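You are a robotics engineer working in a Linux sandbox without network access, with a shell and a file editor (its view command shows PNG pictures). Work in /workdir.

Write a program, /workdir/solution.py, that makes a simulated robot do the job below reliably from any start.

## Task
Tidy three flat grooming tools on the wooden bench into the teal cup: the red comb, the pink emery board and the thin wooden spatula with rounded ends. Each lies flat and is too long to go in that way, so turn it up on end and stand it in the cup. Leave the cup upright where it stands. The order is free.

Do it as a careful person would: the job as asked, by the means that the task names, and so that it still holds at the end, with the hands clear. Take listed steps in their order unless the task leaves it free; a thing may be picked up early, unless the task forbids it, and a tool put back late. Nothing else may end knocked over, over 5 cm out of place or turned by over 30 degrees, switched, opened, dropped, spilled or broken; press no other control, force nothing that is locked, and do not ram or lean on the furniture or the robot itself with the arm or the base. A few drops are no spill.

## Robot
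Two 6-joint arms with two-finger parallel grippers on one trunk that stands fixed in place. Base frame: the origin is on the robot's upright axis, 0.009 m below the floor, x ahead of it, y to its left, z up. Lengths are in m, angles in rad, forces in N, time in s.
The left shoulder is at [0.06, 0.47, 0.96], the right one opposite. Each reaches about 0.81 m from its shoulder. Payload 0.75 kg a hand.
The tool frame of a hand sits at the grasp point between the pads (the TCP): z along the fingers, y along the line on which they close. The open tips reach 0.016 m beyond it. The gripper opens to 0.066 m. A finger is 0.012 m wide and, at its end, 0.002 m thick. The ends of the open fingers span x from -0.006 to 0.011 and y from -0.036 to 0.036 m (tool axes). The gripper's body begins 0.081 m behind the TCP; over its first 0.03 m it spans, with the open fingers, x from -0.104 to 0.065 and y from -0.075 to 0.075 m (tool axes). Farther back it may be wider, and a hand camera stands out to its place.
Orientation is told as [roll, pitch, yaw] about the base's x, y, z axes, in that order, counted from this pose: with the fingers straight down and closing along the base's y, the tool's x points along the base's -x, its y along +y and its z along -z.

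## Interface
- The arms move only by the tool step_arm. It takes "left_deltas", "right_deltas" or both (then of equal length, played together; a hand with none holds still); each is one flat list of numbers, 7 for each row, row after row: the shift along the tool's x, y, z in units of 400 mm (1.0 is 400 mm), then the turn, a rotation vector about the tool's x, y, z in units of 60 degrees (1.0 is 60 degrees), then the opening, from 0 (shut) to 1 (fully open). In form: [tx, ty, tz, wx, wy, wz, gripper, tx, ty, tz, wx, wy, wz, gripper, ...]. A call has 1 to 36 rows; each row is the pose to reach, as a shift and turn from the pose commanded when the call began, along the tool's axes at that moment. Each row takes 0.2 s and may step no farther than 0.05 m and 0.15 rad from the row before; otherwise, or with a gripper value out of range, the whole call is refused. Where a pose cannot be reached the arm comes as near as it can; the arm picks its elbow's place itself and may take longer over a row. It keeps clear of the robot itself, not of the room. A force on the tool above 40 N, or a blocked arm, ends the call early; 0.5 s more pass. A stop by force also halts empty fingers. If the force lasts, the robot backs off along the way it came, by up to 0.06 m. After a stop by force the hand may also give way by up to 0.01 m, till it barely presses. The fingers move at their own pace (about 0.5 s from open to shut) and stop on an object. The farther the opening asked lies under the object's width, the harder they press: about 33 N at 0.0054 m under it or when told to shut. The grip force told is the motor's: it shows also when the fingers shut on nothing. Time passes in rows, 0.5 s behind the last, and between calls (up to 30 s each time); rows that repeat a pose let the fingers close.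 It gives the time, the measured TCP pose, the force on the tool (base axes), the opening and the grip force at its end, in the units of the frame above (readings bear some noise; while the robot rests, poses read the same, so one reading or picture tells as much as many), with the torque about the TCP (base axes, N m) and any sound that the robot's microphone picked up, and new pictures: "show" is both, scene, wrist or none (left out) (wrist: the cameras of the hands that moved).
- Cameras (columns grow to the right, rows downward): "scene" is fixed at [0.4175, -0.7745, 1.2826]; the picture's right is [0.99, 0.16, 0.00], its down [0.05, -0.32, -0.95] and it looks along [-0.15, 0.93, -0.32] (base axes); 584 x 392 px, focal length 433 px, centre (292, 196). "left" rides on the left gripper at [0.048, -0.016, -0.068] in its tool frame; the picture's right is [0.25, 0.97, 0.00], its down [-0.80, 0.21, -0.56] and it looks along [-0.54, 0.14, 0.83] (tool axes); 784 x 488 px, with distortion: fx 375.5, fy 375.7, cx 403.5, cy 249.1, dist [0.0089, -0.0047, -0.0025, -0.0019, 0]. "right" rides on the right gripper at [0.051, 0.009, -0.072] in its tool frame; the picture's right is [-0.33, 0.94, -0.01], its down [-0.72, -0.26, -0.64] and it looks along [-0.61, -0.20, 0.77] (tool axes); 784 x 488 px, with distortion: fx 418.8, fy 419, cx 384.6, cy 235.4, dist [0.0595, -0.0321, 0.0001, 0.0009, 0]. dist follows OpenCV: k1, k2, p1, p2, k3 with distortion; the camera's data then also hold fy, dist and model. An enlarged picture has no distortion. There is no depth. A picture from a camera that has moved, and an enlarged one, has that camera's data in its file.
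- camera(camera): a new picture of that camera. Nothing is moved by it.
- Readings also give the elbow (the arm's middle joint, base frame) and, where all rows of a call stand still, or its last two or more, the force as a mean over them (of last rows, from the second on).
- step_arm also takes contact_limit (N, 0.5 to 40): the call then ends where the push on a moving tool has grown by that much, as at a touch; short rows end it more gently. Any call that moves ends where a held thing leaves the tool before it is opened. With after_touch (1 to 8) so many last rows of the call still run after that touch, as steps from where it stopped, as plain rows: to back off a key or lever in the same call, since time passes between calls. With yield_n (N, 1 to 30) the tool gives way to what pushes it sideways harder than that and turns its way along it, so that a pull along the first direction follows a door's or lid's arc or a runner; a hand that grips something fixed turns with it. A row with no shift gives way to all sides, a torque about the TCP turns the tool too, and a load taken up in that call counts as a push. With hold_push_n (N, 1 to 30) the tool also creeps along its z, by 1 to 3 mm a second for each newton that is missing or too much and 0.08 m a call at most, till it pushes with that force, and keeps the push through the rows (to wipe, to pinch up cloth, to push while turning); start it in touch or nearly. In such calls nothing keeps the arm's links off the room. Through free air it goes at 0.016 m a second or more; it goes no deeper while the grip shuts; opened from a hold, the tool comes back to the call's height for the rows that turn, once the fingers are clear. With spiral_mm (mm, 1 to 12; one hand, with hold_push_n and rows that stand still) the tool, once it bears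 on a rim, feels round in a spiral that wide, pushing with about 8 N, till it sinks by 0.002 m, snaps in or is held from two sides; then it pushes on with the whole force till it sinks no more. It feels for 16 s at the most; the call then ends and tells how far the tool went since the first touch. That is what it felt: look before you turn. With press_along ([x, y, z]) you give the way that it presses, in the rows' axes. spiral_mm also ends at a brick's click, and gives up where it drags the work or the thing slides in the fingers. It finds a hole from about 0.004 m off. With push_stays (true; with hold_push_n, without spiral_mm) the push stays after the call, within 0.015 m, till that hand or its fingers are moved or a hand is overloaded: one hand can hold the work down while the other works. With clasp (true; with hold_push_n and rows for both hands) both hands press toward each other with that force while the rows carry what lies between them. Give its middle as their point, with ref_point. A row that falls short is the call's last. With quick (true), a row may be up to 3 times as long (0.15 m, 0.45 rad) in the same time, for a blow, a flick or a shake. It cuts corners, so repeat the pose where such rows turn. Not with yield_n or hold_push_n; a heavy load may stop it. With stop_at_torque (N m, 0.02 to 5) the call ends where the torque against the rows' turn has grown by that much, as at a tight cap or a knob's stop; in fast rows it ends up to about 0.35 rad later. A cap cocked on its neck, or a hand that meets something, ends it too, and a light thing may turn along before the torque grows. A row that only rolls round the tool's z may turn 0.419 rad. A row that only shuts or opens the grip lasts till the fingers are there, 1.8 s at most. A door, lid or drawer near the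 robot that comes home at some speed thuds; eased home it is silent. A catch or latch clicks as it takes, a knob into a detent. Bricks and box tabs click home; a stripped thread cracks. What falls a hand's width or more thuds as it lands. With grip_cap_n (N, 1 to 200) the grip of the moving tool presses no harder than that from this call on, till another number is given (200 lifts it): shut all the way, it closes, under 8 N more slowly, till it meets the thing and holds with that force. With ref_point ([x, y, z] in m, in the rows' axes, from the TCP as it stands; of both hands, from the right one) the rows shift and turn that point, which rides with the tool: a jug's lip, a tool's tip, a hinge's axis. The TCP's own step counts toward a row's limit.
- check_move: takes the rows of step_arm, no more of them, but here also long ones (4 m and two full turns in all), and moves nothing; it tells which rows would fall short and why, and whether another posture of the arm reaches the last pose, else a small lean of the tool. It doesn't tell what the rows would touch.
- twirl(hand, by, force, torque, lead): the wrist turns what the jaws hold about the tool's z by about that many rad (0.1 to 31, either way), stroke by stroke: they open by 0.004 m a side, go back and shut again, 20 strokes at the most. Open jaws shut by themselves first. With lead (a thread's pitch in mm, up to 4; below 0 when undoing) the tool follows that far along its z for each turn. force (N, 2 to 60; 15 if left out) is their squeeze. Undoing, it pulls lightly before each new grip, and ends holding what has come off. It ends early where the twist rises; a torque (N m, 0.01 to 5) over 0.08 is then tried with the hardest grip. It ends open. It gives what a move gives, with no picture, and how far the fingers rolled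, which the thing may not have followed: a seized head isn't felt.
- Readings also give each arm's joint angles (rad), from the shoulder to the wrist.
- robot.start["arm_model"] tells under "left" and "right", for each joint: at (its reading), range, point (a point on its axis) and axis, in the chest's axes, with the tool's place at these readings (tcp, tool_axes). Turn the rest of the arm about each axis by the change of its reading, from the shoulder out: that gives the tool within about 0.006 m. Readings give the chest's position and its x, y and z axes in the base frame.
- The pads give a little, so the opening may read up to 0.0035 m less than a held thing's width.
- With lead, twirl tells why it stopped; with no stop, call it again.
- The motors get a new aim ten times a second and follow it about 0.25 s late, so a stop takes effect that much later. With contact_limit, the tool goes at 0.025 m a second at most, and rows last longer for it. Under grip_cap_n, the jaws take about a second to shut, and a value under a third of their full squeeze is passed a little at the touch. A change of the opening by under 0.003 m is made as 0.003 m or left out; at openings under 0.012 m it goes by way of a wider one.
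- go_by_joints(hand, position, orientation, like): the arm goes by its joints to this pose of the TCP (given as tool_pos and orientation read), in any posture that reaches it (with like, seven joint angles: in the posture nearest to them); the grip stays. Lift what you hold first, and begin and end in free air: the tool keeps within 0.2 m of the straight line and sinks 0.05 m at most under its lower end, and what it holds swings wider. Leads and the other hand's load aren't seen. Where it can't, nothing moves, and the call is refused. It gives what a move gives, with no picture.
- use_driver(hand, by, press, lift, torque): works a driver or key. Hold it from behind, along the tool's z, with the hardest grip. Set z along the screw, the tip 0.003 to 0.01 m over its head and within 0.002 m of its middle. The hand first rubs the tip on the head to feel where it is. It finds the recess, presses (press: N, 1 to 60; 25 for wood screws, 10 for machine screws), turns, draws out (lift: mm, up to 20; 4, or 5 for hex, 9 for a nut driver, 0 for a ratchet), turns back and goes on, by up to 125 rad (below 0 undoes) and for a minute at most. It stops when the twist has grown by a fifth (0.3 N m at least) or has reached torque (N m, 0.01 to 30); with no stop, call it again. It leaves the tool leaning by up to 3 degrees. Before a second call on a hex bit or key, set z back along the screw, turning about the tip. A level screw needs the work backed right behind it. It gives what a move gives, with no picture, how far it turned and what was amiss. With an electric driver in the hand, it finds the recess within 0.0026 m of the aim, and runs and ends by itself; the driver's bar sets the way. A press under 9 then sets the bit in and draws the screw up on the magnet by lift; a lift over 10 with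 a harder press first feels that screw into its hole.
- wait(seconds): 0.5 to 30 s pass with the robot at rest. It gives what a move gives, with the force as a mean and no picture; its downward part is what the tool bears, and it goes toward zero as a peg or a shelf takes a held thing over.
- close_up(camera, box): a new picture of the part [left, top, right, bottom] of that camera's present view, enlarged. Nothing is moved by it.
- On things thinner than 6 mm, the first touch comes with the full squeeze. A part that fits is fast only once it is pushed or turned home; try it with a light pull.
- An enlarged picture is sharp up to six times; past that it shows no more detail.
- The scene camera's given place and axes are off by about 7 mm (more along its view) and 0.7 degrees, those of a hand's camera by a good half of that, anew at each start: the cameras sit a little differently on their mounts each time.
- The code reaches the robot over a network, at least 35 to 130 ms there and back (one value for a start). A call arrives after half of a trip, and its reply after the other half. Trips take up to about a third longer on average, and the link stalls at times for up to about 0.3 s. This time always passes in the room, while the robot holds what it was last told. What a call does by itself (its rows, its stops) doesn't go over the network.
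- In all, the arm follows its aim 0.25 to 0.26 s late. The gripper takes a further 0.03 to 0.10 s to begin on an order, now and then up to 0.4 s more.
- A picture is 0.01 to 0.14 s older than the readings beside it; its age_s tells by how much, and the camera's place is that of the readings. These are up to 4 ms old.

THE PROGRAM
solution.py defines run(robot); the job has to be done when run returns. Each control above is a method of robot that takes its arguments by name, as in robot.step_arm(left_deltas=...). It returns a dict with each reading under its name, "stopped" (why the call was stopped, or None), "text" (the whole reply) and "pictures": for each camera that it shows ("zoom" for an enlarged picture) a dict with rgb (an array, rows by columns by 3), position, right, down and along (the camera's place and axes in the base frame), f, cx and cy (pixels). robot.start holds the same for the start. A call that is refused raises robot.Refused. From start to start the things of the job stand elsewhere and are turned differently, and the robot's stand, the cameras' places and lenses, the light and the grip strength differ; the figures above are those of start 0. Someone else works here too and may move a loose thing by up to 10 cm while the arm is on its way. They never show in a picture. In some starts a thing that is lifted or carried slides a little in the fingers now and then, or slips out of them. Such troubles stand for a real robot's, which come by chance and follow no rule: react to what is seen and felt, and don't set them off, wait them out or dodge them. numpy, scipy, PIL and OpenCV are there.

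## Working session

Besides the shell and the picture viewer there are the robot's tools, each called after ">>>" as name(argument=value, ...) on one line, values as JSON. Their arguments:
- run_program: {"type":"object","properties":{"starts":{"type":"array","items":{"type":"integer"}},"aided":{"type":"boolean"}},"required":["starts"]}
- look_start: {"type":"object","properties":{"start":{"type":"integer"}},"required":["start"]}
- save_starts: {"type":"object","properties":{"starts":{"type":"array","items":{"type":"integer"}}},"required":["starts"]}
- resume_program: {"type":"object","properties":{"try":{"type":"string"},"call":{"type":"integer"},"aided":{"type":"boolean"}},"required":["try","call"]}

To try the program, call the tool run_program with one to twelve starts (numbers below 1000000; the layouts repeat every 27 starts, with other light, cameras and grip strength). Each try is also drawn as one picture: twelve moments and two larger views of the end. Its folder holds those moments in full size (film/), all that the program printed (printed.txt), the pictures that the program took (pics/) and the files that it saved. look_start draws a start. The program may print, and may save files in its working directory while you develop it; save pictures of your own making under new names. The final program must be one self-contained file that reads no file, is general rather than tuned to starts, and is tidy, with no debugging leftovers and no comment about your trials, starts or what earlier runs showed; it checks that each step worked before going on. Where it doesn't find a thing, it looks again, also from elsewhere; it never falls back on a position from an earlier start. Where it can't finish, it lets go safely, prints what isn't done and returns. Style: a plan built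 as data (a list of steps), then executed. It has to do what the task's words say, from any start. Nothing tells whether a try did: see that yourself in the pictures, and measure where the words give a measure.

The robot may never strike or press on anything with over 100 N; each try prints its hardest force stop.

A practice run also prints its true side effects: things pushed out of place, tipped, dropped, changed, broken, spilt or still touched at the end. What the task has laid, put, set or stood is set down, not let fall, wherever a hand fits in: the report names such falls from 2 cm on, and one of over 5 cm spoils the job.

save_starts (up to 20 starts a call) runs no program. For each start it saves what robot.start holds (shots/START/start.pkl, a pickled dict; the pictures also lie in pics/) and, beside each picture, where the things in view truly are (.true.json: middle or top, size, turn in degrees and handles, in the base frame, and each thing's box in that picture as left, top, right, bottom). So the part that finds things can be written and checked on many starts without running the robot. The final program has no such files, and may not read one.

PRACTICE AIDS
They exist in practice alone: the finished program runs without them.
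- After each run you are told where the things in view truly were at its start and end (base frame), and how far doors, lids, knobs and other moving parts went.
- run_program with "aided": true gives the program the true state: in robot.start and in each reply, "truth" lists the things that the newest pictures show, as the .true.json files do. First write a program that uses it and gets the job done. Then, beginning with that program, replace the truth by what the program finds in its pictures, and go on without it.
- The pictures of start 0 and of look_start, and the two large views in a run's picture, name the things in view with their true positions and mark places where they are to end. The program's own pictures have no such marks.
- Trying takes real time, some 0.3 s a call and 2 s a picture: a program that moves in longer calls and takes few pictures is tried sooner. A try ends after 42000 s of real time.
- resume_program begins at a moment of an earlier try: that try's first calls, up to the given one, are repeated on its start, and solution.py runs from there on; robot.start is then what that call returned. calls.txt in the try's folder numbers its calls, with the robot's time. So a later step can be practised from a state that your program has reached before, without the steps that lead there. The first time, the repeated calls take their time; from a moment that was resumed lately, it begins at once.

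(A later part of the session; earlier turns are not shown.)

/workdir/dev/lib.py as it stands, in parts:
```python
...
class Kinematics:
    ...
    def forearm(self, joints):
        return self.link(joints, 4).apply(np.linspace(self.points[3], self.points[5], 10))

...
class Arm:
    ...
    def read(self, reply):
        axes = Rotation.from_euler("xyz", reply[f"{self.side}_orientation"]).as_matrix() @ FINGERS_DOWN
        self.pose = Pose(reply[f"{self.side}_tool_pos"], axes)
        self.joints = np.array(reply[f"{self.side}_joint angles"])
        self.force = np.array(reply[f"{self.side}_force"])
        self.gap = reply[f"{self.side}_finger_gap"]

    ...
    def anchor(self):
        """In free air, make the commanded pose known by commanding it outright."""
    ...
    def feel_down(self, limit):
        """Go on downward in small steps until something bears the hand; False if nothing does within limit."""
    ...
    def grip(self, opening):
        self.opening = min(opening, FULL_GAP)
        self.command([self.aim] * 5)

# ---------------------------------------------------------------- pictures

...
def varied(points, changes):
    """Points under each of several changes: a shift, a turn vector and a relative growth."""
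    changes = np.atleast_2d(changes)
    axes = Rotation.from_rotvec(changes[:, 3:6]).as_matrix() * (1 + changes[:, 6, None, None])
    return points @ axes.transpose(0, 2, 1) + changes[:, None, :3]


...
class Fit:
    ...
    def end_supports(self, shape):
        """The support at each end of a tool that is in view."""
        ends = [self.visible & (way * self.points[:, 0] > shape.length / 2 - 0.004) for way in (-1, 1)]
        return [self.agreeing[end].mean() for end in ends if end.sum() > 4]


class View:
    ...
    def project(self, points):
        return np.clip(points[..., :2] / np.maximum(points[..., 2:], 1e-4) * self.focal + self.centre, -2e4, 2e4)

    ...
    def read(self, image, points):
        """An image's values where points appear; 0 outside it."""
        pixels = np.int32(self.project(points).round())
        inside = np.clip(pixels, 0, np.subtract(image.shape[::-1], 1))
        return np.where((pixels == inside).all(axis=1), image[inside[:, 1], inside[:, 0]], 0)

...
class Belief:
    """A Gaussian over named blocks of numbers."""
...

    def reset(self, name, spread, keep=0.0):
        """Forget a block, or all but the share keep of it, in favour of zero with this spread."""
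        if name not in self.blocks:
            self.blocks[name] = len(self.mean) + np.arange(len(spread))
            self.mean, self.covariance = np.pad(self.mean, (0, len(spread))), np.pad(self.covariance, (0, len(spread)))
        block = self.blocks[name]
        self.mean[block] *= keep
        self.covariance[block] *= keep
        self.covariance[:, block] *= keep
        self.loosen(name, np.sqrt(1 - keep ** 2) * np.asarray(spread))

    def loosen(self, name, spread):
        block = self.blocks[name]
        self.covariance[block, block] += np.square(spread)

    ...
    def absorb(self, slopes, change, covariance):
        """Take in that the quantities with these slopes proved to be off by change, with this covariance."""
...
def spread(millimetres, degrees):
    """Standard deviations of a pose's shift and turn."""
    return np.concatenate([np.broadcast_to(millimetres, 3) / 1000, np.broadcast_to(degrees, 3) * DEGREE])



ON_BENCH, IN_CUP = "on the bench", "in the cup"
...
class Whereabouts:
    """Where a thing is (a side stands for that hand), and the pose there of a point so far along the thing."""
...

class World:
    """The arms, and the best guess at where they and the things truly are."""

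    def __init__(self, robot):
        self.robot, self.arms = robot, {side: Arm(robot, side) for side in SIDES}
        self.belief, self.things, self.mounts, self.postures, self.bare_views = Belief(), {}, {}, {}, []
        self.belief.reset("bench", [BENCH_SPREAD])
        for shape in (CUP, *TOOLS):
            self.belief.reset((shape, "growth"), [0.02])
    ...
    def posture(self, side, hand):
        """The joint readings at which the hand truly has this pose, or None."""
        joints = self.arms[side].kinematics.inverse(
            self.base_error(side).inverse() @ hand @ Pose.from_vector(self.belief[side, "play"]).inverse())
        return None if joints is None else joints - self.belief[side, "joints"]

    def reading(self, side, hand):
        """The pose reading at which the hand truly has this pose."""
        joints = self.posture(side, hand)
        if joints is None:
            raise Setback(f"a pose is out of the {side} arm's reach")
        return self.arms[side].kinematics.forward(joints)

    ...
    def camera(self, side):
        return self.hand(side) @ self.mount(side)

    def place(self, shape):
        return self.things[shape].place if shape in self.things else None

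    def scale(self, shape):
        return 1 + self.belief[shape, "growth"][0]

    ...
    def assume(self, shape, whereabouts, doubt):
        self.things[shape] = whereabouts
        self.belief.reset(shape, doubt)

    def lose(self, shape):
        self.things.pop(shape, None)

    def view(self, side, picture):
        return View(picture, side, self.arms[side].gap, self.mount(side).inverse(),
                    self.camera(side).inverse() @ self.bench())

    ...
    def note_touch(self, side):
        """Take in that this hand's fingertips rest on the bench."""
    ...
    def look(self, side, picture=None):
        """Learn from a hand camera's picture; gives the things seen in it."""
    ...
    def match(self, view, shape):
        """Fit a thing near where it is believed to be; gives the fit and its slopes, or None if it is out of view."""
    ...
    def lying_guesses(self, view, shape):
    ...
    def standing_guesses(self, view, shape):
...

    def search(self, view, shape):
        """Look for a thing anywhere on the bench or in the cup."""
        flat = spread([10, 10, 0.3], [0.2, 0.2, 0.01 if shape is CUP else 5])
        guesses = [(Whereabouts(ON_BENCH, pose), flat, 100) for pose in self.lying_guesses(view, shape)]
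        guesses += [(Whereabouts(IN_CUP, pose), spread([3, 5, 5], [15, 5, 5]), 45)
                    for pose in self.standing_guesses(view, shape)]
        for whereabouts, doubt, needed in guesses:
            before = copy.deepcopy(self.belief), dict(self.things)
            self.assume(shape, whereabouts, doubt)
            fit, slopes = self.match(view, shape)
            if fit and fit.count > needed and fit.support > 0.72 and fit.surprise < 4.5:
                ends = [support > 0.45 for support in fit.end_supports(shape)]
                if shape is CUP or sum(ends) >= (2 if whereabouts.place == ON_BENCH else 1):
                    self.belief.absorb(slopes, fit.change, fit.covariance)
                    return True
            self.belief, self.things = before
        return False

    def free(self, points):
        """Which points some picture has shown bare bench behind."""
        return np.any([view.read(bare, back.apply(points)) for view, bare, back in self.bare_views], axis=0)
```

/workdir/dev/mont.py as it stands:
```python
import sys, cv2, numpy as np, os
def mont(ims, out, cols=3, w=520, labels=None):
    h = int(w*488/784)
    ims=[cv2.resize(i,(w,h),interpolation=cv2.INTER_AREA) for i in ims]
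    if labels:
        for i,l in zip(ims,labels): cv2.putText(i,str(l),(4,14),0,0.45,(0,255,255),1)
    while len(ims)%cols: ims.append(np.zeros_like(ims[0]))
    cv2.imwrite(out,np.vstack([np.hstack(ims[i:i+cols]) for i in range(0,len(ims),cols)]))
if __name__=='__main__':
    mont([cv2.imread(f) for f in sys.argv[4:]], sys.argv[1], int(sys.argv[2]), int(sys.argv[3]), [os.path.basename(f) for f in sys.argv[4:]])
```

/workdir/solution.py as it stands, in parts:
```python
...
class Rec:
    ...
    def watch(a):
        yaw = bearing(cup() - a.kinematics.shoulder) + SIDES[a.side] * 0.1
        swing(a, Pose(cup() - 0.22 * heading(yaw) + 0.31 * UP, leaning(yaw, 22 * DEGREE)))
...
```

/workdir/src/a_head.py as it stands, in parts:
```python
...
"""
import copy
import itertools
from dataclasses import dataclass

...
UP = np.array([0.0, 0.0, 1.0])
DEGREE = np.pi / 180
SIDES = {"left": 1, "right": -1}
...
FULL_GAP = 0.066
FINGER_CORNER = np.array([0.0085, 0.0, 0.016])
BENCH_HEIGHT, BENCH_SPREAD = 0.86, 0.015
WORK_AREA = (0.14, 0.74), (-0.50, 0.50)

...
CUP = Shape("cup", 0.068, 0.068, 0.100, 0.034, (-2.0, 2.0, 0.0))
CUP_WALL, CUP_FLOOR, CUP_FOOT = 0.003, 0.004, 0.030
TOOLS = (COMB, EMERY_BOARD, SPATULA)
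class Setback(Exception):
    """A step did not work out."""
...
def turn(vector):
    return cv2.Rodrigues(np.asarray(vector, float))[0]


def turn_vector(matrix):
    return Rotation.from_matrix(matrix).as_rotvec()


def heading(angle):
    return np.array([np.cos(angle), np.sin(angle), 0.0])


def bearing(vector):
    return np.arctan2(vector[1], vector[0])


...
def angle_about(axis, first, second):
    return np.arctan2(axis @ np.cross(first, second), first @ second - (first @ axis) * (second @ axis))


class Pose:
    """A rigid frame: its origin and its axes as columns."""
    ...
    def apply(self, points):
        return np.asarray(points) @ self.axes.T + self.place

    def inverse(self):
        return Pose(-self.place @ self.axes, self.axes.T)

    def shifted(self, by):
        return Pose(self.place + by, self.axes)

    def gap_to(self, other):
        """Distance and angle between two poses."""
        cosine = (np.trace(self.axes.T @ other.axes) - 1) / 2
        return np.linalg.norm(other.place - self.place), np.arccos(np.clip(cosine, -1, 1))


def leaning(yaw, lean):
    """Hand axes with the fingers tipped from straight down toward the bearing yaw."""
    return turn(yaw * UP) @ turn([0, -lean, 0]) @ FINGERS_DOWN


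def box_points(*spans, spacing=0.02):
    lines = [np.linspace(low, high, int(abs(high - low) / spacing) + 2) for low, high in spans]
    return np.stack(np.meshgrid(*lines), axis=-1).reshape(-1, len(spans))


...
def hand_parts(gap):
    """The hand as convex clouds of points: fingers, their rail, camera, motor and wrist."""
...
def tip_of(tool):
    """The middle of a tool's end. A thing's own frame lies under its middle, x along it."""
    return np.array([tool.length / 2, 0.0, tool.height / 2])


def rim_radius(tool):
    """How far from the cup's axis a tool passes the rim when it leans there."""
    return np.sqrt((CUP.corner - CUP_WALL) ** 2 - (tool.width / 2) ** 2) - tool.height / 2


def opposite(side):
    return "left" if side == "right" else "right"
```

View /workdir/pics/a.png

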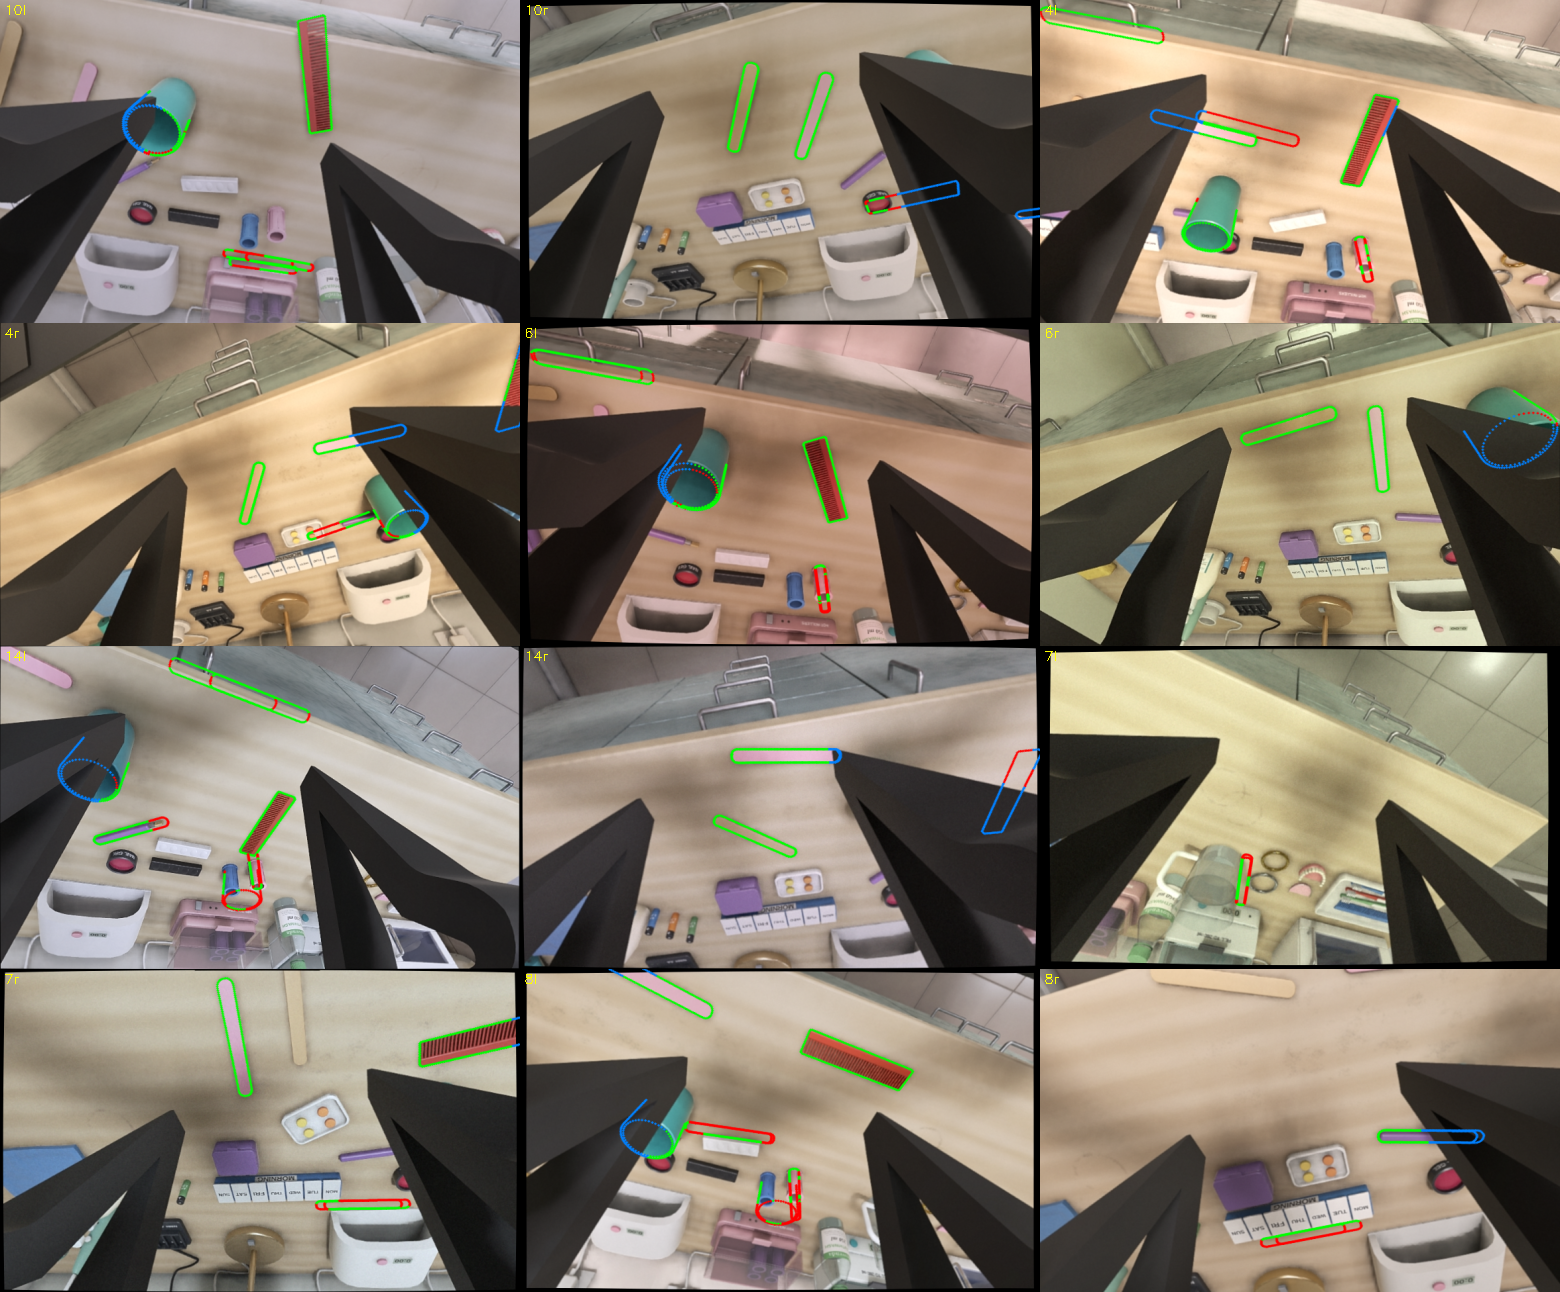

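```bash
cd /workdir && python3 - <<'E'
p='src/a_head.py'; s=open(p).read()
s=s.replace("WORK_AREA = (0.14, 0.74)","WORK_AREA = (0.16, 0.69)")
open(p,'w').write(s)
p='src/e_world.py'; s=open(p).read()
a=s.index('    def search(self'); b=s.index('    def free(self')
s=s[:a]+'''    def search(self, view, shape):
        """Look for a thing anywhere on the bench or in the cup."""
        flat = spread([10, 10, 0.3], [0.2, 0.2, 0.01 if shape is CUP else 5])
        guesses = [(Whereabouts(ON_BENCH, pose), flat) for pose in self.lying_guesses(view, shape)]
        guesses += [(Whereabouts(IN_CUP, pose), spread([3, 5, 5], [15, 5, 5]))
                    for pose in self.standing_guesses(view, shape)]
        for whereabouts, doubt in guesses:
            before = self.belief.copy(), dict(self.things)
            self.assume(shape, whereabouts, doubt)
            fit, slopes = self.match(view, shape)
            if fit and fit.surprise < 4.5 and convincing(fit, shape, whereabouts.place):
                self.belief.absorb(slopes, fit.change, fit.covariance)
                return True
            self.belief, self.things = before
        return False

'''+s[b:]
s=s.replace('''class World:''','''def convincing(fit, shape, place):
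    """Whether a fit is good enough to tell a thing from all else."""
    if shape is CUP:
        return fit.count > 90 and fit.support > 0.65
    ends = sum(support > 0.65 for support in fit.end_supports(shape))
    if place == ON_BENCH:
        return fit.count > 100 and fit.support > 0.86 and ends == 2
    return fit.count > 45 and fit.support > 0.75 and ends > 0


class World:''')
open(p,'w').write(s)
p='src/d_belief.py'; s=open(p).read()
s=s.replace('''    def reset(self''','''    def copy(self):
        twin = Belief()
        twin.blocks, twin.mean, twin.covariance = dict(self.blocks), self.mean.copy(), self.covariance.copy()
        return twin

    def reset(self''')
open(p,'w').write(s)
p='src/a_head.py'; s=open(p).read()
s=s.replace('import copy\n','')
open(p,'w').write(s)
E
cat > src/f_plan.py <<'E'


# ---------------------------------------------------------------- choosing poses

PINCH_INSET = 0.023
FINGER_ROOM = 0.024
TRAVEL_HEIGHT = 0.185
STAND_TILT = 7 * DEGREE


@dataclass(frozen=True)
class Grasp:
    """An arm, the end of the tool that stays free (1 or -1), and the fingers' lean toward that end."""
    side: str
    way: int
    lean: float

    def facing(self, world, tool):
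        """The lying tool's pose with its x toward the free end."""
        return world.pose(tool) @ Pose(axes=np.diag([self.way, self.way, 1.0]))

    def hand_on(self, tool):
        axes = leaning(0, self.lean)
        return Pose([PINCH_INSET - tool.length / 2, 0, 0] - axes @ FINGER_CORNER, axes)

    def hand(self, world, tool, height=0.0):
        return (self.facing(world, tool) @ self.hand_on(tool)).shifted(height * UP)


@dataclass(frozen=True)
class Stand:
    """How a tool goes into the cup.

    The hand points toward azimuth. The tool ends leaning away from the hand (way 1) or toward
    it (-1), so far aside. To spare the arm, its tip may lead by the angle stretch on the way.
    """
    azimuth: float
    way: int
    stretch: float
    aside: float = 0.0

    def tool(self, tool, cup, height):
        """The tool's pose with its tip so high above the bench."""
        tilt = self.way * STAND_TILT - self.stretch * max(height - 0.03, 0) / (TRAVEL_HEIGHT - 0.03)
        out = rim_radius(tool) - 0.003 - (CUP.height - CUP_FLOOR) * np.tan(STAND_TILT)
        hanging = Pose([self.way * out, self.aside, height], turn([0, np.pi / 2 + tilt, 0]) @ turn([np.pi, 0, 0]))
        return Pose(cup, turn(self.azimuth * UP)) @ hanging @ Pose(-tip_of(tool))


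def shortfall(distance, wanted):
    return max(1 - distance / wanted, 0) ** 2


def nearest(points, others):
    return cKDTree(others).query(points)[0].min() if len(others) else np.inf


def blade(tool):
    return box_points((-tool.length / 2, tool.length / 2), (-tool.width / 2, tool.width / 2),
                      spacing=0.006) @ np.eye(2, 3) + tool.height / 2 * UP


def cup_contents(world):
    return np.vstack([np.zeros((0, 3))] + [world.pose(tool).apply(blade(tool))
                                           for tool in TOOLS if world.place(tool) == IN_CUP])


def cup_clearance(world, points):
    """How near points come to the cup and what stands in it."""
    cup = world.pose(CUP).place
    wall = np.maximum(np.linalg.norm((points - cup)[:, :2], axis=1) - CUP.corner, points[:, 2] - cup[2] - CUP.height)
    return min(wall.min(), nearest(points, cup_contents(world)))


def path_strain(world, side, hands):
    """The worst strain along a short path of hand poses; infinite if the wrist has to flip."""
    postures = []
    for hand in hands:
        postures.append(world.posture(side, hand))
        if np.isinf(world.arms[side].kinematics.strain(postures[-1])):
            return np.inf
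    if abs(np.diff(postures, axis=0)).max(initial=0) > 1.2:
        return np.inf
    return max(map(world.arms[side].kinematics.strain, postures))


def stand_costs(world, tool, side, hand_on_tool):
    """The ways in which this hand can stand the tool in the cup, with what speaks against each."""
    cup, contents, costs = world.pose(CUP).place, cup_contents(world), {}
    shoulders = [arm.kinematics.shoulder for arm in world.arms.values()]
    later = [min(shoulders, key=lambda shoulder: np.linalg.norm(shoulder - world.pose(other).place)) - cup
             for other in TOOLS if other is not tool and world.place(other) == ON_BENCH]
    hand = hand_on_tool.apply(np.vstack(hand_parts(tool.width + 0.012)[:3]))
    radial = bearing(cup - world.arms[side].kinematics.shoulder)
    for offset, way, stretch in itertools.product(range(-90, 91, 10), (1, -1), (0, 15, 30)):
        stand = Stand(radial + offset * DEGREE, way, stretch * DEGREE)
        heights = (CUP_FLOOR, 0.06, 0.12, TRAVEL_HEIGHT)
        cost = path_strain(world, side, (stand.tool(tool, cup, height) @ hand_on_tool for height in heights))
        if np.isinf(cost):
            continue
        cost += stretch / 100 + sum(0.4 * max(way * np.cos(stand.azimuth - bearing(to)) + 0.3, 0) for to in later)
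        for aside in (0.0, -0.006, 0.006) if len(contents) else (0.0,):
            option = replace(stand, aside=aside)
            poses = [option.tool(tool, cup, height) for height in (CUP_FLOOR, 0.03, 0.06, 0.10, 0.14)]
            costs[option] = (cost + 40 * abs(aside)
                             + 4 * shortfall(nearest(np.vstack([pose.apply(blade(tool)) for pose in poses]), contents), 0.014)
                             + 6 * shortfall(nearest(np.vstack([pose.apply(hand) for pose in poses[:2]]), contents), 0.022))
    return costs


def grasp_clearance(world, tool, grasp):
    points = grasp.hand(world, tool).apply(np.vstack(hand_parts(tool.width + FINGER_ROOM)))
    return cup_clearance(world, np.vstack([points + rise * UP for rise in (0.0, 0.04, 0.08, 0.12)]))


def grasp_cost(world, tool, grasp):
    """What speaks against a grasp: strain, an odd lean, the cup nearby, anything but bare bench under the hand."""
    strain = path_strain(world, grasp.side, (grasp.hand(world, tool, height) for height in (-0.01, TRAVEL_HEIGHT)))
    clearance = grasp_clearance(world, tool, grasp)
    if np.isinf(strain) or clearance < 0.006:
        return np.inf
    bench, hand, clutter = world.bench().place[2], grasp.hand(world, tool), 0.0
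    for part in hand_parts(tool.width + FINGER_ROOM)[:4]:
        points = hand.apply(part)
        points[:, 2] = np.clip(points[:, 2] - 0.012, bench, bench + 0.06)
        clutter += 1 - world.free(points).mean()
    return strain + ((grasp.lean / DEGREE - 27) / 20) ** 2 + 3 * shortfall(clearance, 0.04) + 2 * clutter


def choose_grasp(world, tool, failures):
    """The best grasp from which the tool can also be stood in the cup; those like a failed one count less."""
    def first_cost(grasp):
        axes = grasp.hand(world, tool).axes
        return grasp_cost(world, tool, grasp) + 0.5 * sum(np.trace(axes.T @ hand.axes) > 2.9 for hand in failures)

    grasps = [Grasp(side, way, lean * DEGREE) for side in SIDES for way in (1, -1) for lean in (12, 17, 22, 27, 33, 40)]
    best, least = None, np.inf
    for cost, grasp in sorted(((first_cost(grasp), grasp) for grasp in grasps), key=lambda pair: pair[0]):
        if cost < least:
            cost += min(stand_costs(world, tool, grasp.side, grasp.hand_on(tool)).values(), default=np.inf)
            best, least = (grasp, cost) if cost < least else (best, least)
    if best is None:
        raise Setback("neither hand can take it from where it lies")
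    return best


def arm_points(world, side, hand):
    """The hand and its forearm."""
    return np.vstack([hand.apply(np.vstack(hand_parts(FULL_GAP))),
                      world.arms[side].kinematics.forearm(world.posture(side, hand))])


def watch_poses(world, side, other_hands):
    """Poses from which a hand's camera sees the cup while the other hand has these poses, best first."""
    cup, options = world.pose(CUP).place, []
    others = np.vstack([arm_points(world, opposite(side), hand) for hand in other_hands])
    azimuth = bearing(other_hands[-1].axes[:, 2])
    for offset, distance in itertools.product(range(-60, 61, 15), (0.21, 0.26)):
        yaw = bearing(cup - world.arms[side].kinematics.shoulder) + offset * DEGREE
        hand = Pose(cup - distance * heading(yaw) + 0.29 * UP, leaning(yaw, 22 * DEGREE))
        strain = path_strain(world, side, [hand])
        if np.isfinite(strain) and hand.place[0] > 0.2:
            clearance = nearest(arm_points(world, side, hand), others)
            cost = strain + 6 * shortfall(clearance, 0.12) + 3 * (abs(np.cos(yaw - azimuth)) - 0.7) ** 2 + 4 * distance
            options += [(cost, hand)] * int(clearance > 0.05)
    return [hand for _, hand in sorted(options, key=lambda option: option[0])]


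def rest_pose(side):
    return Pose([0.26, 0.30 * SIDES[side], 1.2], leaning(-0.4 * SIDES[side], 0))


def lookouts():
    """Hand poses from which the cameras see all of the bench's free part between them."""
    return [(side, Pose([x, y * sign, 1.18], leaning(yaw * sign, lean * DEGREE)))
            for x, y, yaw, lean in ((0.36, 0.08, -0.3, -10), (0.36, 0.24, 0.0, -15), (0.46, 0.14, -0.3, 0),
                                    (0.27, 0.14, 0.2, -10), (0.46, 0.32, 0.0, -5), (0.30, 0.36, 0.0, -15),
                                    (0.48, 0.16, -1.4, 0), (0.44, 0.16, 1.2, -10))
            for side, sign in SIDES.items()]
E
cat > src/g_job.py <<'E'


# ---------------------------------------------------------------- the job

class Job:
    """The steps. Each checks its own outcome and raises a Setback if it did not work."""

    def __init__(self, robot):
        self.world = World(robot)
        self.grasp = self.stand = self.pinched_at = None
        self.failed_grasps, self.failed_stands = [], []
        for side in SIDES:
            self.world.look(side, robot.start["pictures"][side])

    @property
    def arm(self):
        return self.world.arms[self.grasp.side]

    def swing(self, side, hand, load=(0.0, 0.0, 0.0)):
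        arm, goal = self.world.arms[side], self.world.reading(side, hand)
        if max(arm.pose.gap_to(goal)) > 0.02:
            arm.anchor()
            arm.swing(goal, load)

    def glide(self, hand, step=0.015):
        self.arm.glide(self.world.reading(self.arm.side, hand), step)

    def settle(self, hand, step=0.015):
        self.arm.settle(self.world.reading(self.arm.side, hand), step)

    def hand_on_tool(self, tool):
        return self.world.pose(tool).inverse() @ self.world.hand(self.arm.side)

    def standing_hand(self, tool, height):
        return self.stand.tool(tool, self.world.pose(CUP).place, height) @ self.hand_on_tool(tool)

    def tip(self, tool):
        """Where the held tool's tip is, from the middle of the cup's foot."""
        return self.world.pose(tool).apply(tip_of(tool) * self.world.scale(tool)) - self.world.pose(CUP).place

    def require(self, *shapes):
        for shape in shapes:
            if self.world.place(shape) is None:
                raise Setback(f"the {shape.name} is not to be seen")

    def check_grip(self, tool):
        if abs(self.arm.gap + 0.001 - tool.width) > 0.004:
            raise Setback("it is not between the fingers")

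    def find(self, *shapes):
        """Look from one place after another until these things are known."""
        for side, hand in lookouts():
            if all(map(self.world.place, shapes)):
                break
            if np.isfinite(path_strain(self.world, side, [hand])):
                self.swing(opposite(side), rest_pose(opposite(side)))
                self.swing(side, hand)
                self.world.look(side)
        self.require(*shapes)

    def inspect(self, tool, sides):
        """See how the tool sits in the fingers now, for it may slide."""
        self.check_grip(tool)
        for slide in (spread([3, 0.2, 1], [1, 3, 0.3]), spread([10, 1, 3], [8, 20, 2])):
            self.world.belief.loosen(tool, slide)
            if any([tool in self.world.look(side) for side in sides]):
                return
        raise Setback("it is not to be seen in the fingers")

    def clear_hands(self, _=None):
        for side, arm in self.world.arms.items():
            arm.opening = FULL_GAP
            self.swing(side, rest_pose(side))
        for side in SIDES:
            self.world.look(side)

    def locate(self, tool):
        self.find(CUP, tool)

    def approach(self, tool):
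        """Bring the open fingers down astride the tool, looking again on the way."""
        self.grasp = grasp = choose_grasp(self.world, tool, self.failed_grasps)
        chosen = grasp.hand(self.world, tool)
        self.swing(opposite(grasp.side), rest_pose(opposite(grasp.side)))
        self.arm.opening = FULL_GAP
        self.swing(grasp.side, chosen.shifted(TRAVEL_HEIGHT * UP))
        self.arm.opening = tool.width + FINGER_ROOM
        for height in (0.07, 0.022, 0.008):
            seen = self.world.look(grasp.side)
            if tool not in seen:
                self.world.lose(tool)
            self.require(tool, CUP)
            distance, angle = chosen.gap_to(grasp.hand(self.world, tool))
            if distance > 0.03 or angle > 0.3 or grasp_clearance(self.world, tool, grasp) < 0.004:
                raise Setback("things have moved")
            self.glide(grasp.hand(self.world, tool, height), height / 3)
            if height > 0.01:
                self.settle(grasp.hand(self.world, tool, height))

    def pinch(self, tool):
        """Touch the bench, make sure that the tool lies between the fingers, and shut them."""
        world, side = self.world, self.arm.side
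        touched = self.arm.feel_down(0.014)
        self.failed_grasps.append(world.hand(side))
        if tool not in world.look(side):
            raise Setback("it is not to be seen between the fingers")
        lying = self.grasp.facing(world, tool)
        along, across, above = (lying.inverse() @ world.hand(side)).apply(FINGER_CORNER)
        if abs(along + tool.length / 2 - PINCH_INSET) > 0.01 or abs(across) > 0.008 or above > 0.006:
            raise Setback("the fingers came down beside the place")
        if touched:
            world.note_touch(side)
        self.pinched_at = self.arm.pose
        self.arm.grip(0.0)
        self.check_grip(tool)
        self.failed_grasps.pop()
        lean = angle_about(world.hand(side).axes[:, 1], world.hand(side).axes[:, 2], -UP)
        world.assume(tool, Whereabouts(side, Pose(FINGER_CORNER, leaning(0, lean).T), along),
                     spread([2, 1, 1.5], [4, 2, 1.5]))

    def lift(self, tool):
        self.arm.glide(self.arm.pose.shifted(0.03 * UP), 0.008)
        self.inspect(tool, [self.arm.side])
        self.rise(tool)

    def rise(self, tool=None):
        """Go straight up, as far as the arm can, until the hand and its load clear what stands in the cup."""
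        hand = self.world.hand(self.arm.side)
        lowest = min(hand.apply(FINGER_CORNER)[2], self.world.pose(tool).apply(tip_of(tool))[2] if tool else np.inf)
        for height in np.arange(self.world.bench().place[2] + TRAVEL_HEIGHT - lowest, 0.005, -0.01):
            if np.isfinite(path_strain(self.world, self.arm.side, [hand.shifted(height * UP)])):
                return self.glide(hand.shifted(height * UP), 0.02)

    def carry(self, tool):
        """Turn the tool up on end above the cup, and bring the other hand to watch."""
        world, side = self.world, self.arm.side
        watcher = opposite(side)
        self.check_grip(tool)
        self.require(CUP)
        costs = stand_costs(world, tool, side, self.hand_on_tool(tool))
        if not costs:
            raise Setback("the hand cannot reach the cup")
        self.stand = min(costs, key=lambda stand: costs[stand] + sum(
            stand.way == failed.way and abs(stand.azimuth - failed.azimuth) < 0.4 for failed in self.failed_stands))
        hands = [self.standing_hand(tool, height) for height in (TRAVEL_HEIGHT, 0.12, 0.06, CUP_FLOOR)]
        self.swing(watcher, rest_pose(watcher))
        self.swing(side, hands[0], self.hand_on_tool(tool).inverse().apply(tip_of(tool)))
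        self.check_grip(tool)
        for hand in watch_poses(world, watcher, hands)[:5:2]:
            self.swing(watcher, hand)
            world.belief.loosen(tool, spread([4, 0.5, 1], [2, 5, 1]))
            if CUP in world.look(watcher):
                return
        raise Setback("the cup is not to be seen")

    def lower(self, tool):
        """Steer the tip into the cup and feel for the floor."""
        self.failed_stands.append(self.stand)
        for height in (TRAVEL_HEIGHT, 0.115, 0.085, 0.02):
            self.inspect(tool, [self.arm.side, opposite(self.arm.side)] if height > 0.1 else [opposite(self.arm.side)])
            self.require(CUP)
            self.settle(self.standing_hand(tool, self.tip(tool)[2]))
            self.glide(self.standing_hand(tool, height), 0.008)
        self.arm.feel_down(0.026)
        self.inspect(tool, [opposite(self.arm.side)])
        self.require(CUP)
        tip = self.tip(tool)
        if np.hypot(*tip[:2]) > CUP.corner or tip[2] > CUP_FLOOR + 0.012:
            raise Setback("its tip did not reach the cup's floor")
        self.failed_stands.pop()

    def release(self, tool):
        standing = self.world.bench().inverse() @ self.world.pose(tool) @ Pose([tool.length / 2, 0, 0])
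        self.world.assume(tool, Whereabouts(IN_CUP, standing, tool.length / 2), spread(3, [8, 3, 3]))
        self.withdraw()

    def withdraw(self):
        """Open a little, and back away the way the fingers point."""
        self.arm.grip(self.arm.gap + 0.013)
        self.arm.glide(self.arm.pose.shifted(-0.035 * self.arm.pose.axes[:, 2] + 0.015 * UP), 0.01)
        self.rise()
        self.arm.opening = FULL_GAP

    def confirm(self, tool):
        """See the tool stand in the cup."""
        world, side = self.world, self.arm.side
        seen = tool in world.look(opposite(side))
        self.require(CUP)
        for hand in watch_poses(world, side, [world.hand(opposite(side))])[:1]:
            self.swing(side, hand)
            seen |= tool in world.look(side)
        if not seen:
            world.lose(tool)
        if world.place(tool) != IN_CUP:
            raise Setback("it is not to be seen in the cup")

    def holding(self):
        return self.grasp is not None and self.arm.opening == 0 and self.arm.gap > 0.002

    def put_back(self, tool):
        """Lay a held tool down where it was taken."""
        self.swing(opposite(self.arm.side), rest_pose(opposite(self.arm.side)))
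        if np.hypot(*(self.pinched_at.place - self.arm.pose.place)[:2]) > 0.02:
            self.arm.swing(self.pinched_at.shifted(TRAVEL_HEIGHT * UP))
        self.arm.glide(self.pinched_at.shifted(0.006 * UP), 0.01)
        self.arm.feel_down(0.008)
        self.world.lose(tool)
        self.withdraw()

    def recover(self, tool, go_on):
        """Get the working hand into free air after a setback; tells whether it still holds the tool."""
        if self.grasp is None:
            return False
        if self.holding():
            well = self.world.place(tool) in SIDES and abs(self.arm.gap - tool.width) < 0.005
            if well:
                self.rise(tool)
            if well and go_on:
                return True
            self.put_back(tool)
        elif self.world.place(tool) in SIDES:
            self.world.lose(tool)
        self.rise()
        self.arm.opening = FULL_GAP
        return False


@dataclass(frozen=True)
class Step:
    action: str
    tool: Shape = None


FETCH = ("locate", "approach", "pinch", "lift")
STAND = ("carry", "lower", "release", "confirm")
PLAN = [Step("clear_hands"), *(Step(action, tool) for tool in TOOLS for action in FETCH + STAND)]
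TRIES = 6


def execute(job, plan):
    """Work through the steps. After a setback, that tool's steps are planned anew."""
    queue, setbacks = list(plan), Counter()
    while queue:
        step = queue.pop(0)
        try:
            if job.world.place(step.tool) != IN_CUP or step.action == "confirm":
                getattr(job, step.action)(step.tool)
        except Setback as setback:
            print(f"{step.action} {step.tool.name if step.tool else ''}: {setback}")
            setbacks[step.tool] += 1
            again = setbacks[step.tool] < TRIES
            queue = [later for later in queue if later.tool is not step.tool]
            if job.recover(step.tool, again and setbacks[step.tool] % 3 != 0):
                queue = [Step(action, step.tool) for action in STAND] + queue
            elif again:
                queue = [earlier for earlier in plan if earlier.tool is step.tool] + queue


def run(robot):
    job = Job(robot)
    execute(job, PLAN + [Step("clear_hands")])
    missing = [tool.name for tool in TOOLS if job.world.place(tool) != IN_CUP]
    print(f"Not in the cup: {', '.join(missing)}." if missing else "All three tools stand in the cup.")
E
sed -i 's/^from dataclasses import dataclass/from collections import Counter\nfrom dataclasses import dataclass, replace/' src/a_head.py
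cat > dev/dbg.py <<'E'


# ================= development wrapper
import pickle, traceback, time as _time
np.set_printoptions(precision=1, suppress=True, linewidth=200)
TRUE = {'comb': 'wide comb', 'emery board': 'emery board', 'spatula': 'wooden spatula', 'cup': 'rinse cup'}
class Rec:
    def __init__(self, robot):
        self._r = robot; self.start = robot.start; self.Refused = robot.Refused
        self.log = [('start', {}, dict(robot.start))]; self.t = 0
        self.truth = {t['name']: t for t in robot.start.get('truth', [])}; self.fresh = set(self.truth)
    def __getattr__(self, name):
        f = getattr(self._r, name)
        def g(**kw):
            r = f(**kw); self.log.append((name, kw, dict(r))); self.t = r.get('time_s', self.t)
            if r['pictures']:
                new = {t['name']: t for t in r.get('truth', [])}; self.truth.update(new); self.fresh = set(new)
            odd = [l for l in r['text'].split('\n') if not l.startswith(('time_s', 'left', 'right', 'chest')) and not r['pictures']]
            if odd or r['stopped']: _P('!!', name, r['stopped'], odd)
            return r
        return g
_S = {}
def _P(*a): print(len(_S['r'].log) - 1, *a, file=_S['out'], flush=True)
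def _wrap(cls, name, after=None, before=None):
    f = getattr(cls, name)
    def g(self, *a, **k):
        if before: before(self, *a)
        r = f(self, *a, **k)
        if after: after(self, r, *a)
        return r
    setattr(cls, name, g)
def _match(w, r, view, shape):
    f = r[0]
    if f is None or f.count == 0: return
    p = w.camera(view.side).inverse() @ w.pose(shape) @ Pose(axes=np.eye(3) * w.scale(shape))
    _S['fits'].setdefault((len(_S['r'].log) - 1, view.side), []).append((view.project(p.apply(varied(f.points, f.change)[0])), f.visible, f.agreeing, _S['mode'], shape.name, f.support))
    if _S['mode'] == 't' or f.support > 0.7:
        _S['notes'].append('%s%s%s n%d s%.2f u%.1f%s' % ('?' * (_S['mode'] == 's'), shape.name[:2], {ON_BENCH: '', IN_CUP: '*'}.get(w.place(shape), '^'), f.count, f.support, f.surprise, '' if shape is CUP or min(f.end_supports(shape), default=1) > .8 else np.round(f.end_supports(shape), 1)))
def _look(w, seen, side, pic=None):
    T = _S['r'].truth; e = ''
    if CUP in w.things and 'rinse cup' in T:
        for s in TOOLS:
            if s in w.things and TRUE[s.name] in _S['r'].fresh and w.place(s) != ON_BENCH:
                t = T[TRUE[s.name]]
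                d = w.pose(s).apply([0, 0, s.height / 2]) - w.pose(CUP).apply([0, 0, .05]) - (np.array(t['centre']) - T['rinse cup']['centre'])
                e += ' E%s%s t%.0f/%.0f' % (s.name[:2], d * 1000, np.degrees(np.arcsin(abs(w.pose(s).axes[2, 0]))), t.get('tilt', -1))
    _P('  look', side[0], [s.name[:2] for s in seen], ' | '.join(_S['notes']), e); _S['notes'] = []
_wrap(World, 'match', _match); _wrap(World, 'look', _look)
_wrap(World, 'track', before=lambda *a: _S.update(mode='t')); _wrap(World, 'search', before=lambda *a: _S.update(mode='s'))
_wrap(World, 'lose', lambda w, r, s: _P('  lose', s.name))
def _feel(a, r, limit):
    L = [x[2] for x in _S['r'].log[_S['i0']:] if a.side + '_force' in x[2]]
    _P('  feel', r, np.diff([_S['z0']] + [x[a.side + '_tool_pos'][2] for x in L]) * 1000, 'Fz', np.array([x[a.side + '_force'][2] for x in L]))
_wrap(Arm, 'feel_down', _feel, lambda a, l: _S.update(i0=len(_S['r'].log), z0=a.pose.place[2]))
_wrap(World, 'note_touch', before=lambda w, s: _P('  touch at', (w.hand(s).apply(FINGER_CORNER) - w.bench().place)[2] * 1000, 'bench', w.bench().place[2]))
def _grip(a, opening):
    j = _S['job']; t = _S['tool']
    if opening == 0: _P('  at', (j.grasp.facing(j.world, t).inverse() @ j.world.hand(a.side)).apply(FINGER_CORNER) * 1000, 'rot', turn_vector(j.grasp.hand(j.world, t).axes.T @ j.world.hand(a.side).axes) / DEGREE, 'q', a.joints)
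_wrap(Arm, 'grip', lambda a, r, o: _P('  gap', a.gap), _grip)
def _step(name):
    def before(j, tool=None): _S.update(job=j, tool=tool); _P(name.upper(), tool and tool.name, 't', _S['r'].t)
    def after(j, r, tool=None):
        if name == 'approach': _P('  grasp', j.grasp.side, 'lean', round(j.grasp.lean / DEGREE), 'at', j.world.pose(tool).place * 100)
        if name == 'carry': _P('  stand az %.0f way %d stretch %.0f aside %.3f' % (j.stand.azimuth / DEGREE, j.stand.way, j.stand.stretch / DEGREE, j.stand.aside), 'q', j.arm.joints, 'watch yaw %.0f' % (bearing(j.world.hand(opposite(j.arm.side)).axes[:, 2]) / DEGREE))
    _wrap(Job, name, after, before)
for _n in FETCH + STAND + ('clear_hands', 'put_back'): _step(_n)
_wrap(Job, 'inspect', lambda j, r, t, s: _P('   in hand', j.world.belief[t] / spread(1, 1), 'tip', j.tip(t) * 1000 if CUP in j.world.things else '', 'F', j.arm.force))
_run = run
def run(robot):
    robot = Rec(robot); _S.update(r=robot, out=open('dbg.txt', 'w'), fits={}, notes=[])
    t0 = _time.process_time()
    try: _run(robot)
    except BaseException: _P(traceback.format_exc()); raise
    finally:
        _P('END t', robot.t, 'cpu', _time.process_time() - t0, 'pics', sum(len(x[2]['pictures']) for x in robot.log))
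        if getattr(robot._r, 'keep_log', True):
            for _, _, r in robot.log[1:]:
                r['pictures'] = {k: {**p, 'rgb': cv2.imencode('.png', np.asarray(p['rgb']))[1]} for k, p in r['pictures'].items()}
            pickle.dump(robot.log, open('log.pkl', 'wb'))
        pickle.dump(_S['fits'], open('fits.pkl', 'wb'))
E
sed -i "s/if getattr(robot._r, 'keep_log', True):/if type(robot._r).__name__ != 'Replay':/" dev/dbg.py
cat > build.sh <<'E'
#!/bin/sh
cd /workdir; cat src/[a-g]_*.py > dev/lib.py
if [ "$1" = final ]; then cp dev/lib.py solution.py; else cat dev/lib.py dev/dbg.py > solution.py; fi
python3 -c "import solution" && wc -l solution.py
E
chmod +x build.sh && ./build.sh && df -h /workdir | tail -1 && ls runs/005_start2 runs/005_start2/pics | head -30 && du -sh runs/*
```

```text
1371 solution.py
/dev/vda        252G  1.6G   80G   2% /
runs/005_start2:
calls.txt
dbg.txt
film
film.png
log.pkl
pics
printed.txt
solution.py
truehand.pkl

runs/005_start2/pics:
000_left.json
000_left.png
000_right.json
000_right.png
000_scene.json
000_scene.png
003_left.json
003_left.png
007_right.json
007_right.png
009_left.json
009_left.png
015_left.json
015_left.png
017_left.json
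017_left.png
021_left.json
021_left.png
43M	runs/002_start0
23M	runs/003_start3
12M	runs/004_start2
77M	runs/005_start2
```

```bash
cd /workdir && python3 - <<'E'
p='dev/dbg.py'; s=open(p).read()
s=s.replace("for _, _, r in robot.log[1:]:","for _, _, r in robot.log:").replace("cv2.imencode('.png', np.asarray(p['rgb']))[1]","None")
open(p,'w').write(s)
E
cat > dev/show.py <<'E'
import sys,pickle,glob,cv2,numpy as np
sys.path.insert(0,'/workdir/dev')
from mont import mont
run=glob.glob('/workdir/runs/%03d_*'%int(sys.argv[1]))[0]
log=pickle.load(open(run+'/log.pkl','rb')); fits=pickle.load(open(run+'/fits.pkl','rb'))
cols=int(sys.argv[2]); ims=[]; labs=[]
ix=[]
for a in sys.argv[3:]:
    if '-' in a: lo,hi=map(int,a.split('-')); ix+=[i for i in range(lo,min(hi+1,len(log))) if log[i][2]['pictures']]
    else: ix.append(int(a))
for i in ix:
    for side,c in log[i][2]['pictures'].items():
        if side=='scene': continue
        im=cv2.imread('%s/pics/%03d_%s.png'%(run,i,side))
        im=cv2.undistort(im,np.array([[c['f'],0,c['cx']],[0,c['fy'],c['cy']],[0,0,1]]),np.array(c['dist'],float))
        for P,V,A,mode,name,sup in fits.get((i,side),[]):
            if mode=='s' and sup<0.7: continue
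            for p,v,a in zip(P,V,A): cv2.circle(im,np.int32(np.round(p*4)),5 if v else 3,(0,255,0) if a else (0,0,255) if v else (255,128,0),-1,cv2.LINE_AA,2)
        ims.append(im); labs.append('%d%s'%(i,side[0]))
mont(ims,'/workdir/pics/a.png',cols,min(784,1500//cols),labs)
E
./build.sh
```

```text
1371 solution.py
```

>>> run_program(starts=[2], aided=true)

```text
start 2: the program ran to its end; ended at 280 s after 201 calls; force stops 0; side effects: none; picture: runs/006_start2/film.png
truly, at the start (base frame, m): wide comb middle [0.447, 0.202, 0.853], turned 161.0 degrees; rinse cup middle [0.353, 0.063, 0.901], turned -14.0 degrees; emery board middle [0.45, -0.116, 0.853], turned -67.0 degrees; wooden spatula middle [0.354, -0.26, 0.852], turned -6.0 degrees; nail swatch stick middle [0.544, 0.071, 0.857], turned -70.0 degrees; gel brush middle [0.558, -0.084, 0.856], turned -104.0 degrees; vitamin tablet middle [0.551, -0.204, 0.858], turned -101.0 degrees; vitamin tablet middle [0.548, -0.24, 0.858], turned -97.0 degrees; pill dish middle [0.557, -0.222, 0.857], turned -96.0 degrees; hair roller middle [0.622, 0.208, 0.879], turned -96.0 degrees
truly, at the end (base frame, m): wide comb middle [0.37, 0.082, 0.934], turned 51.0 degrees; rinse cup middle [0.355, 0.064, 0.901], turned -14.0 degrees; emery board middle [0.33, 0.062, 0.929], turned 96.0 degrees; wooden spatula middle [0.355, 0.04, 0.929], turned 178.0 degrees; hand wash pump middle [0.531, -0.552, 0.999], slid to -0.0 (shut 0.0, open 0.013); retainer case lid middle [0.545, -0.332, 0.878], turned to -0.0 degrees (shut 0.0, open 115.0)
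truly, parts that move: hand wash pump slides from 0 (shut) to 13 (open) mm: -0 at the start, -0 to -0 on the way, -0 at the end; retainer case lid turns from 0 (shut) to 115 (open) degrees: -0 at the start, -0 to -0 on the way, -0 at the end; roller heater switch turns from 0 (shut) to 20 (open) degrees: 0 at the start, 0 to 0 on the way, 0 at the end; roller heater lid turns from 0 (shut) to 95 (open) degrees: -0 at the start, -0 to -0 on the way, -0 at the end; toiletries cupboard door turns from 0 (shut) to 95 (open) degrees: 0 at the start, 0 to 0 on the way, 0 at the end; morning monday lid turns from 0 (shut) to 120 (open) degrees: -0 at the start, -0 to -0 on the way, -0 at the end; morning tuesday lid turns from 0 (shut) to 120 (open) degrees: -0 at the start, -0 to -0 on the way, -0 at the end; morning wednesday lid turns from 0 (shut) to 120 (open) degrees: -0 at the start, -0 to -0 on the way, -0 at the end
lower spatula: it is not to be seen in the fingers
All three tools stand in the cup.
```

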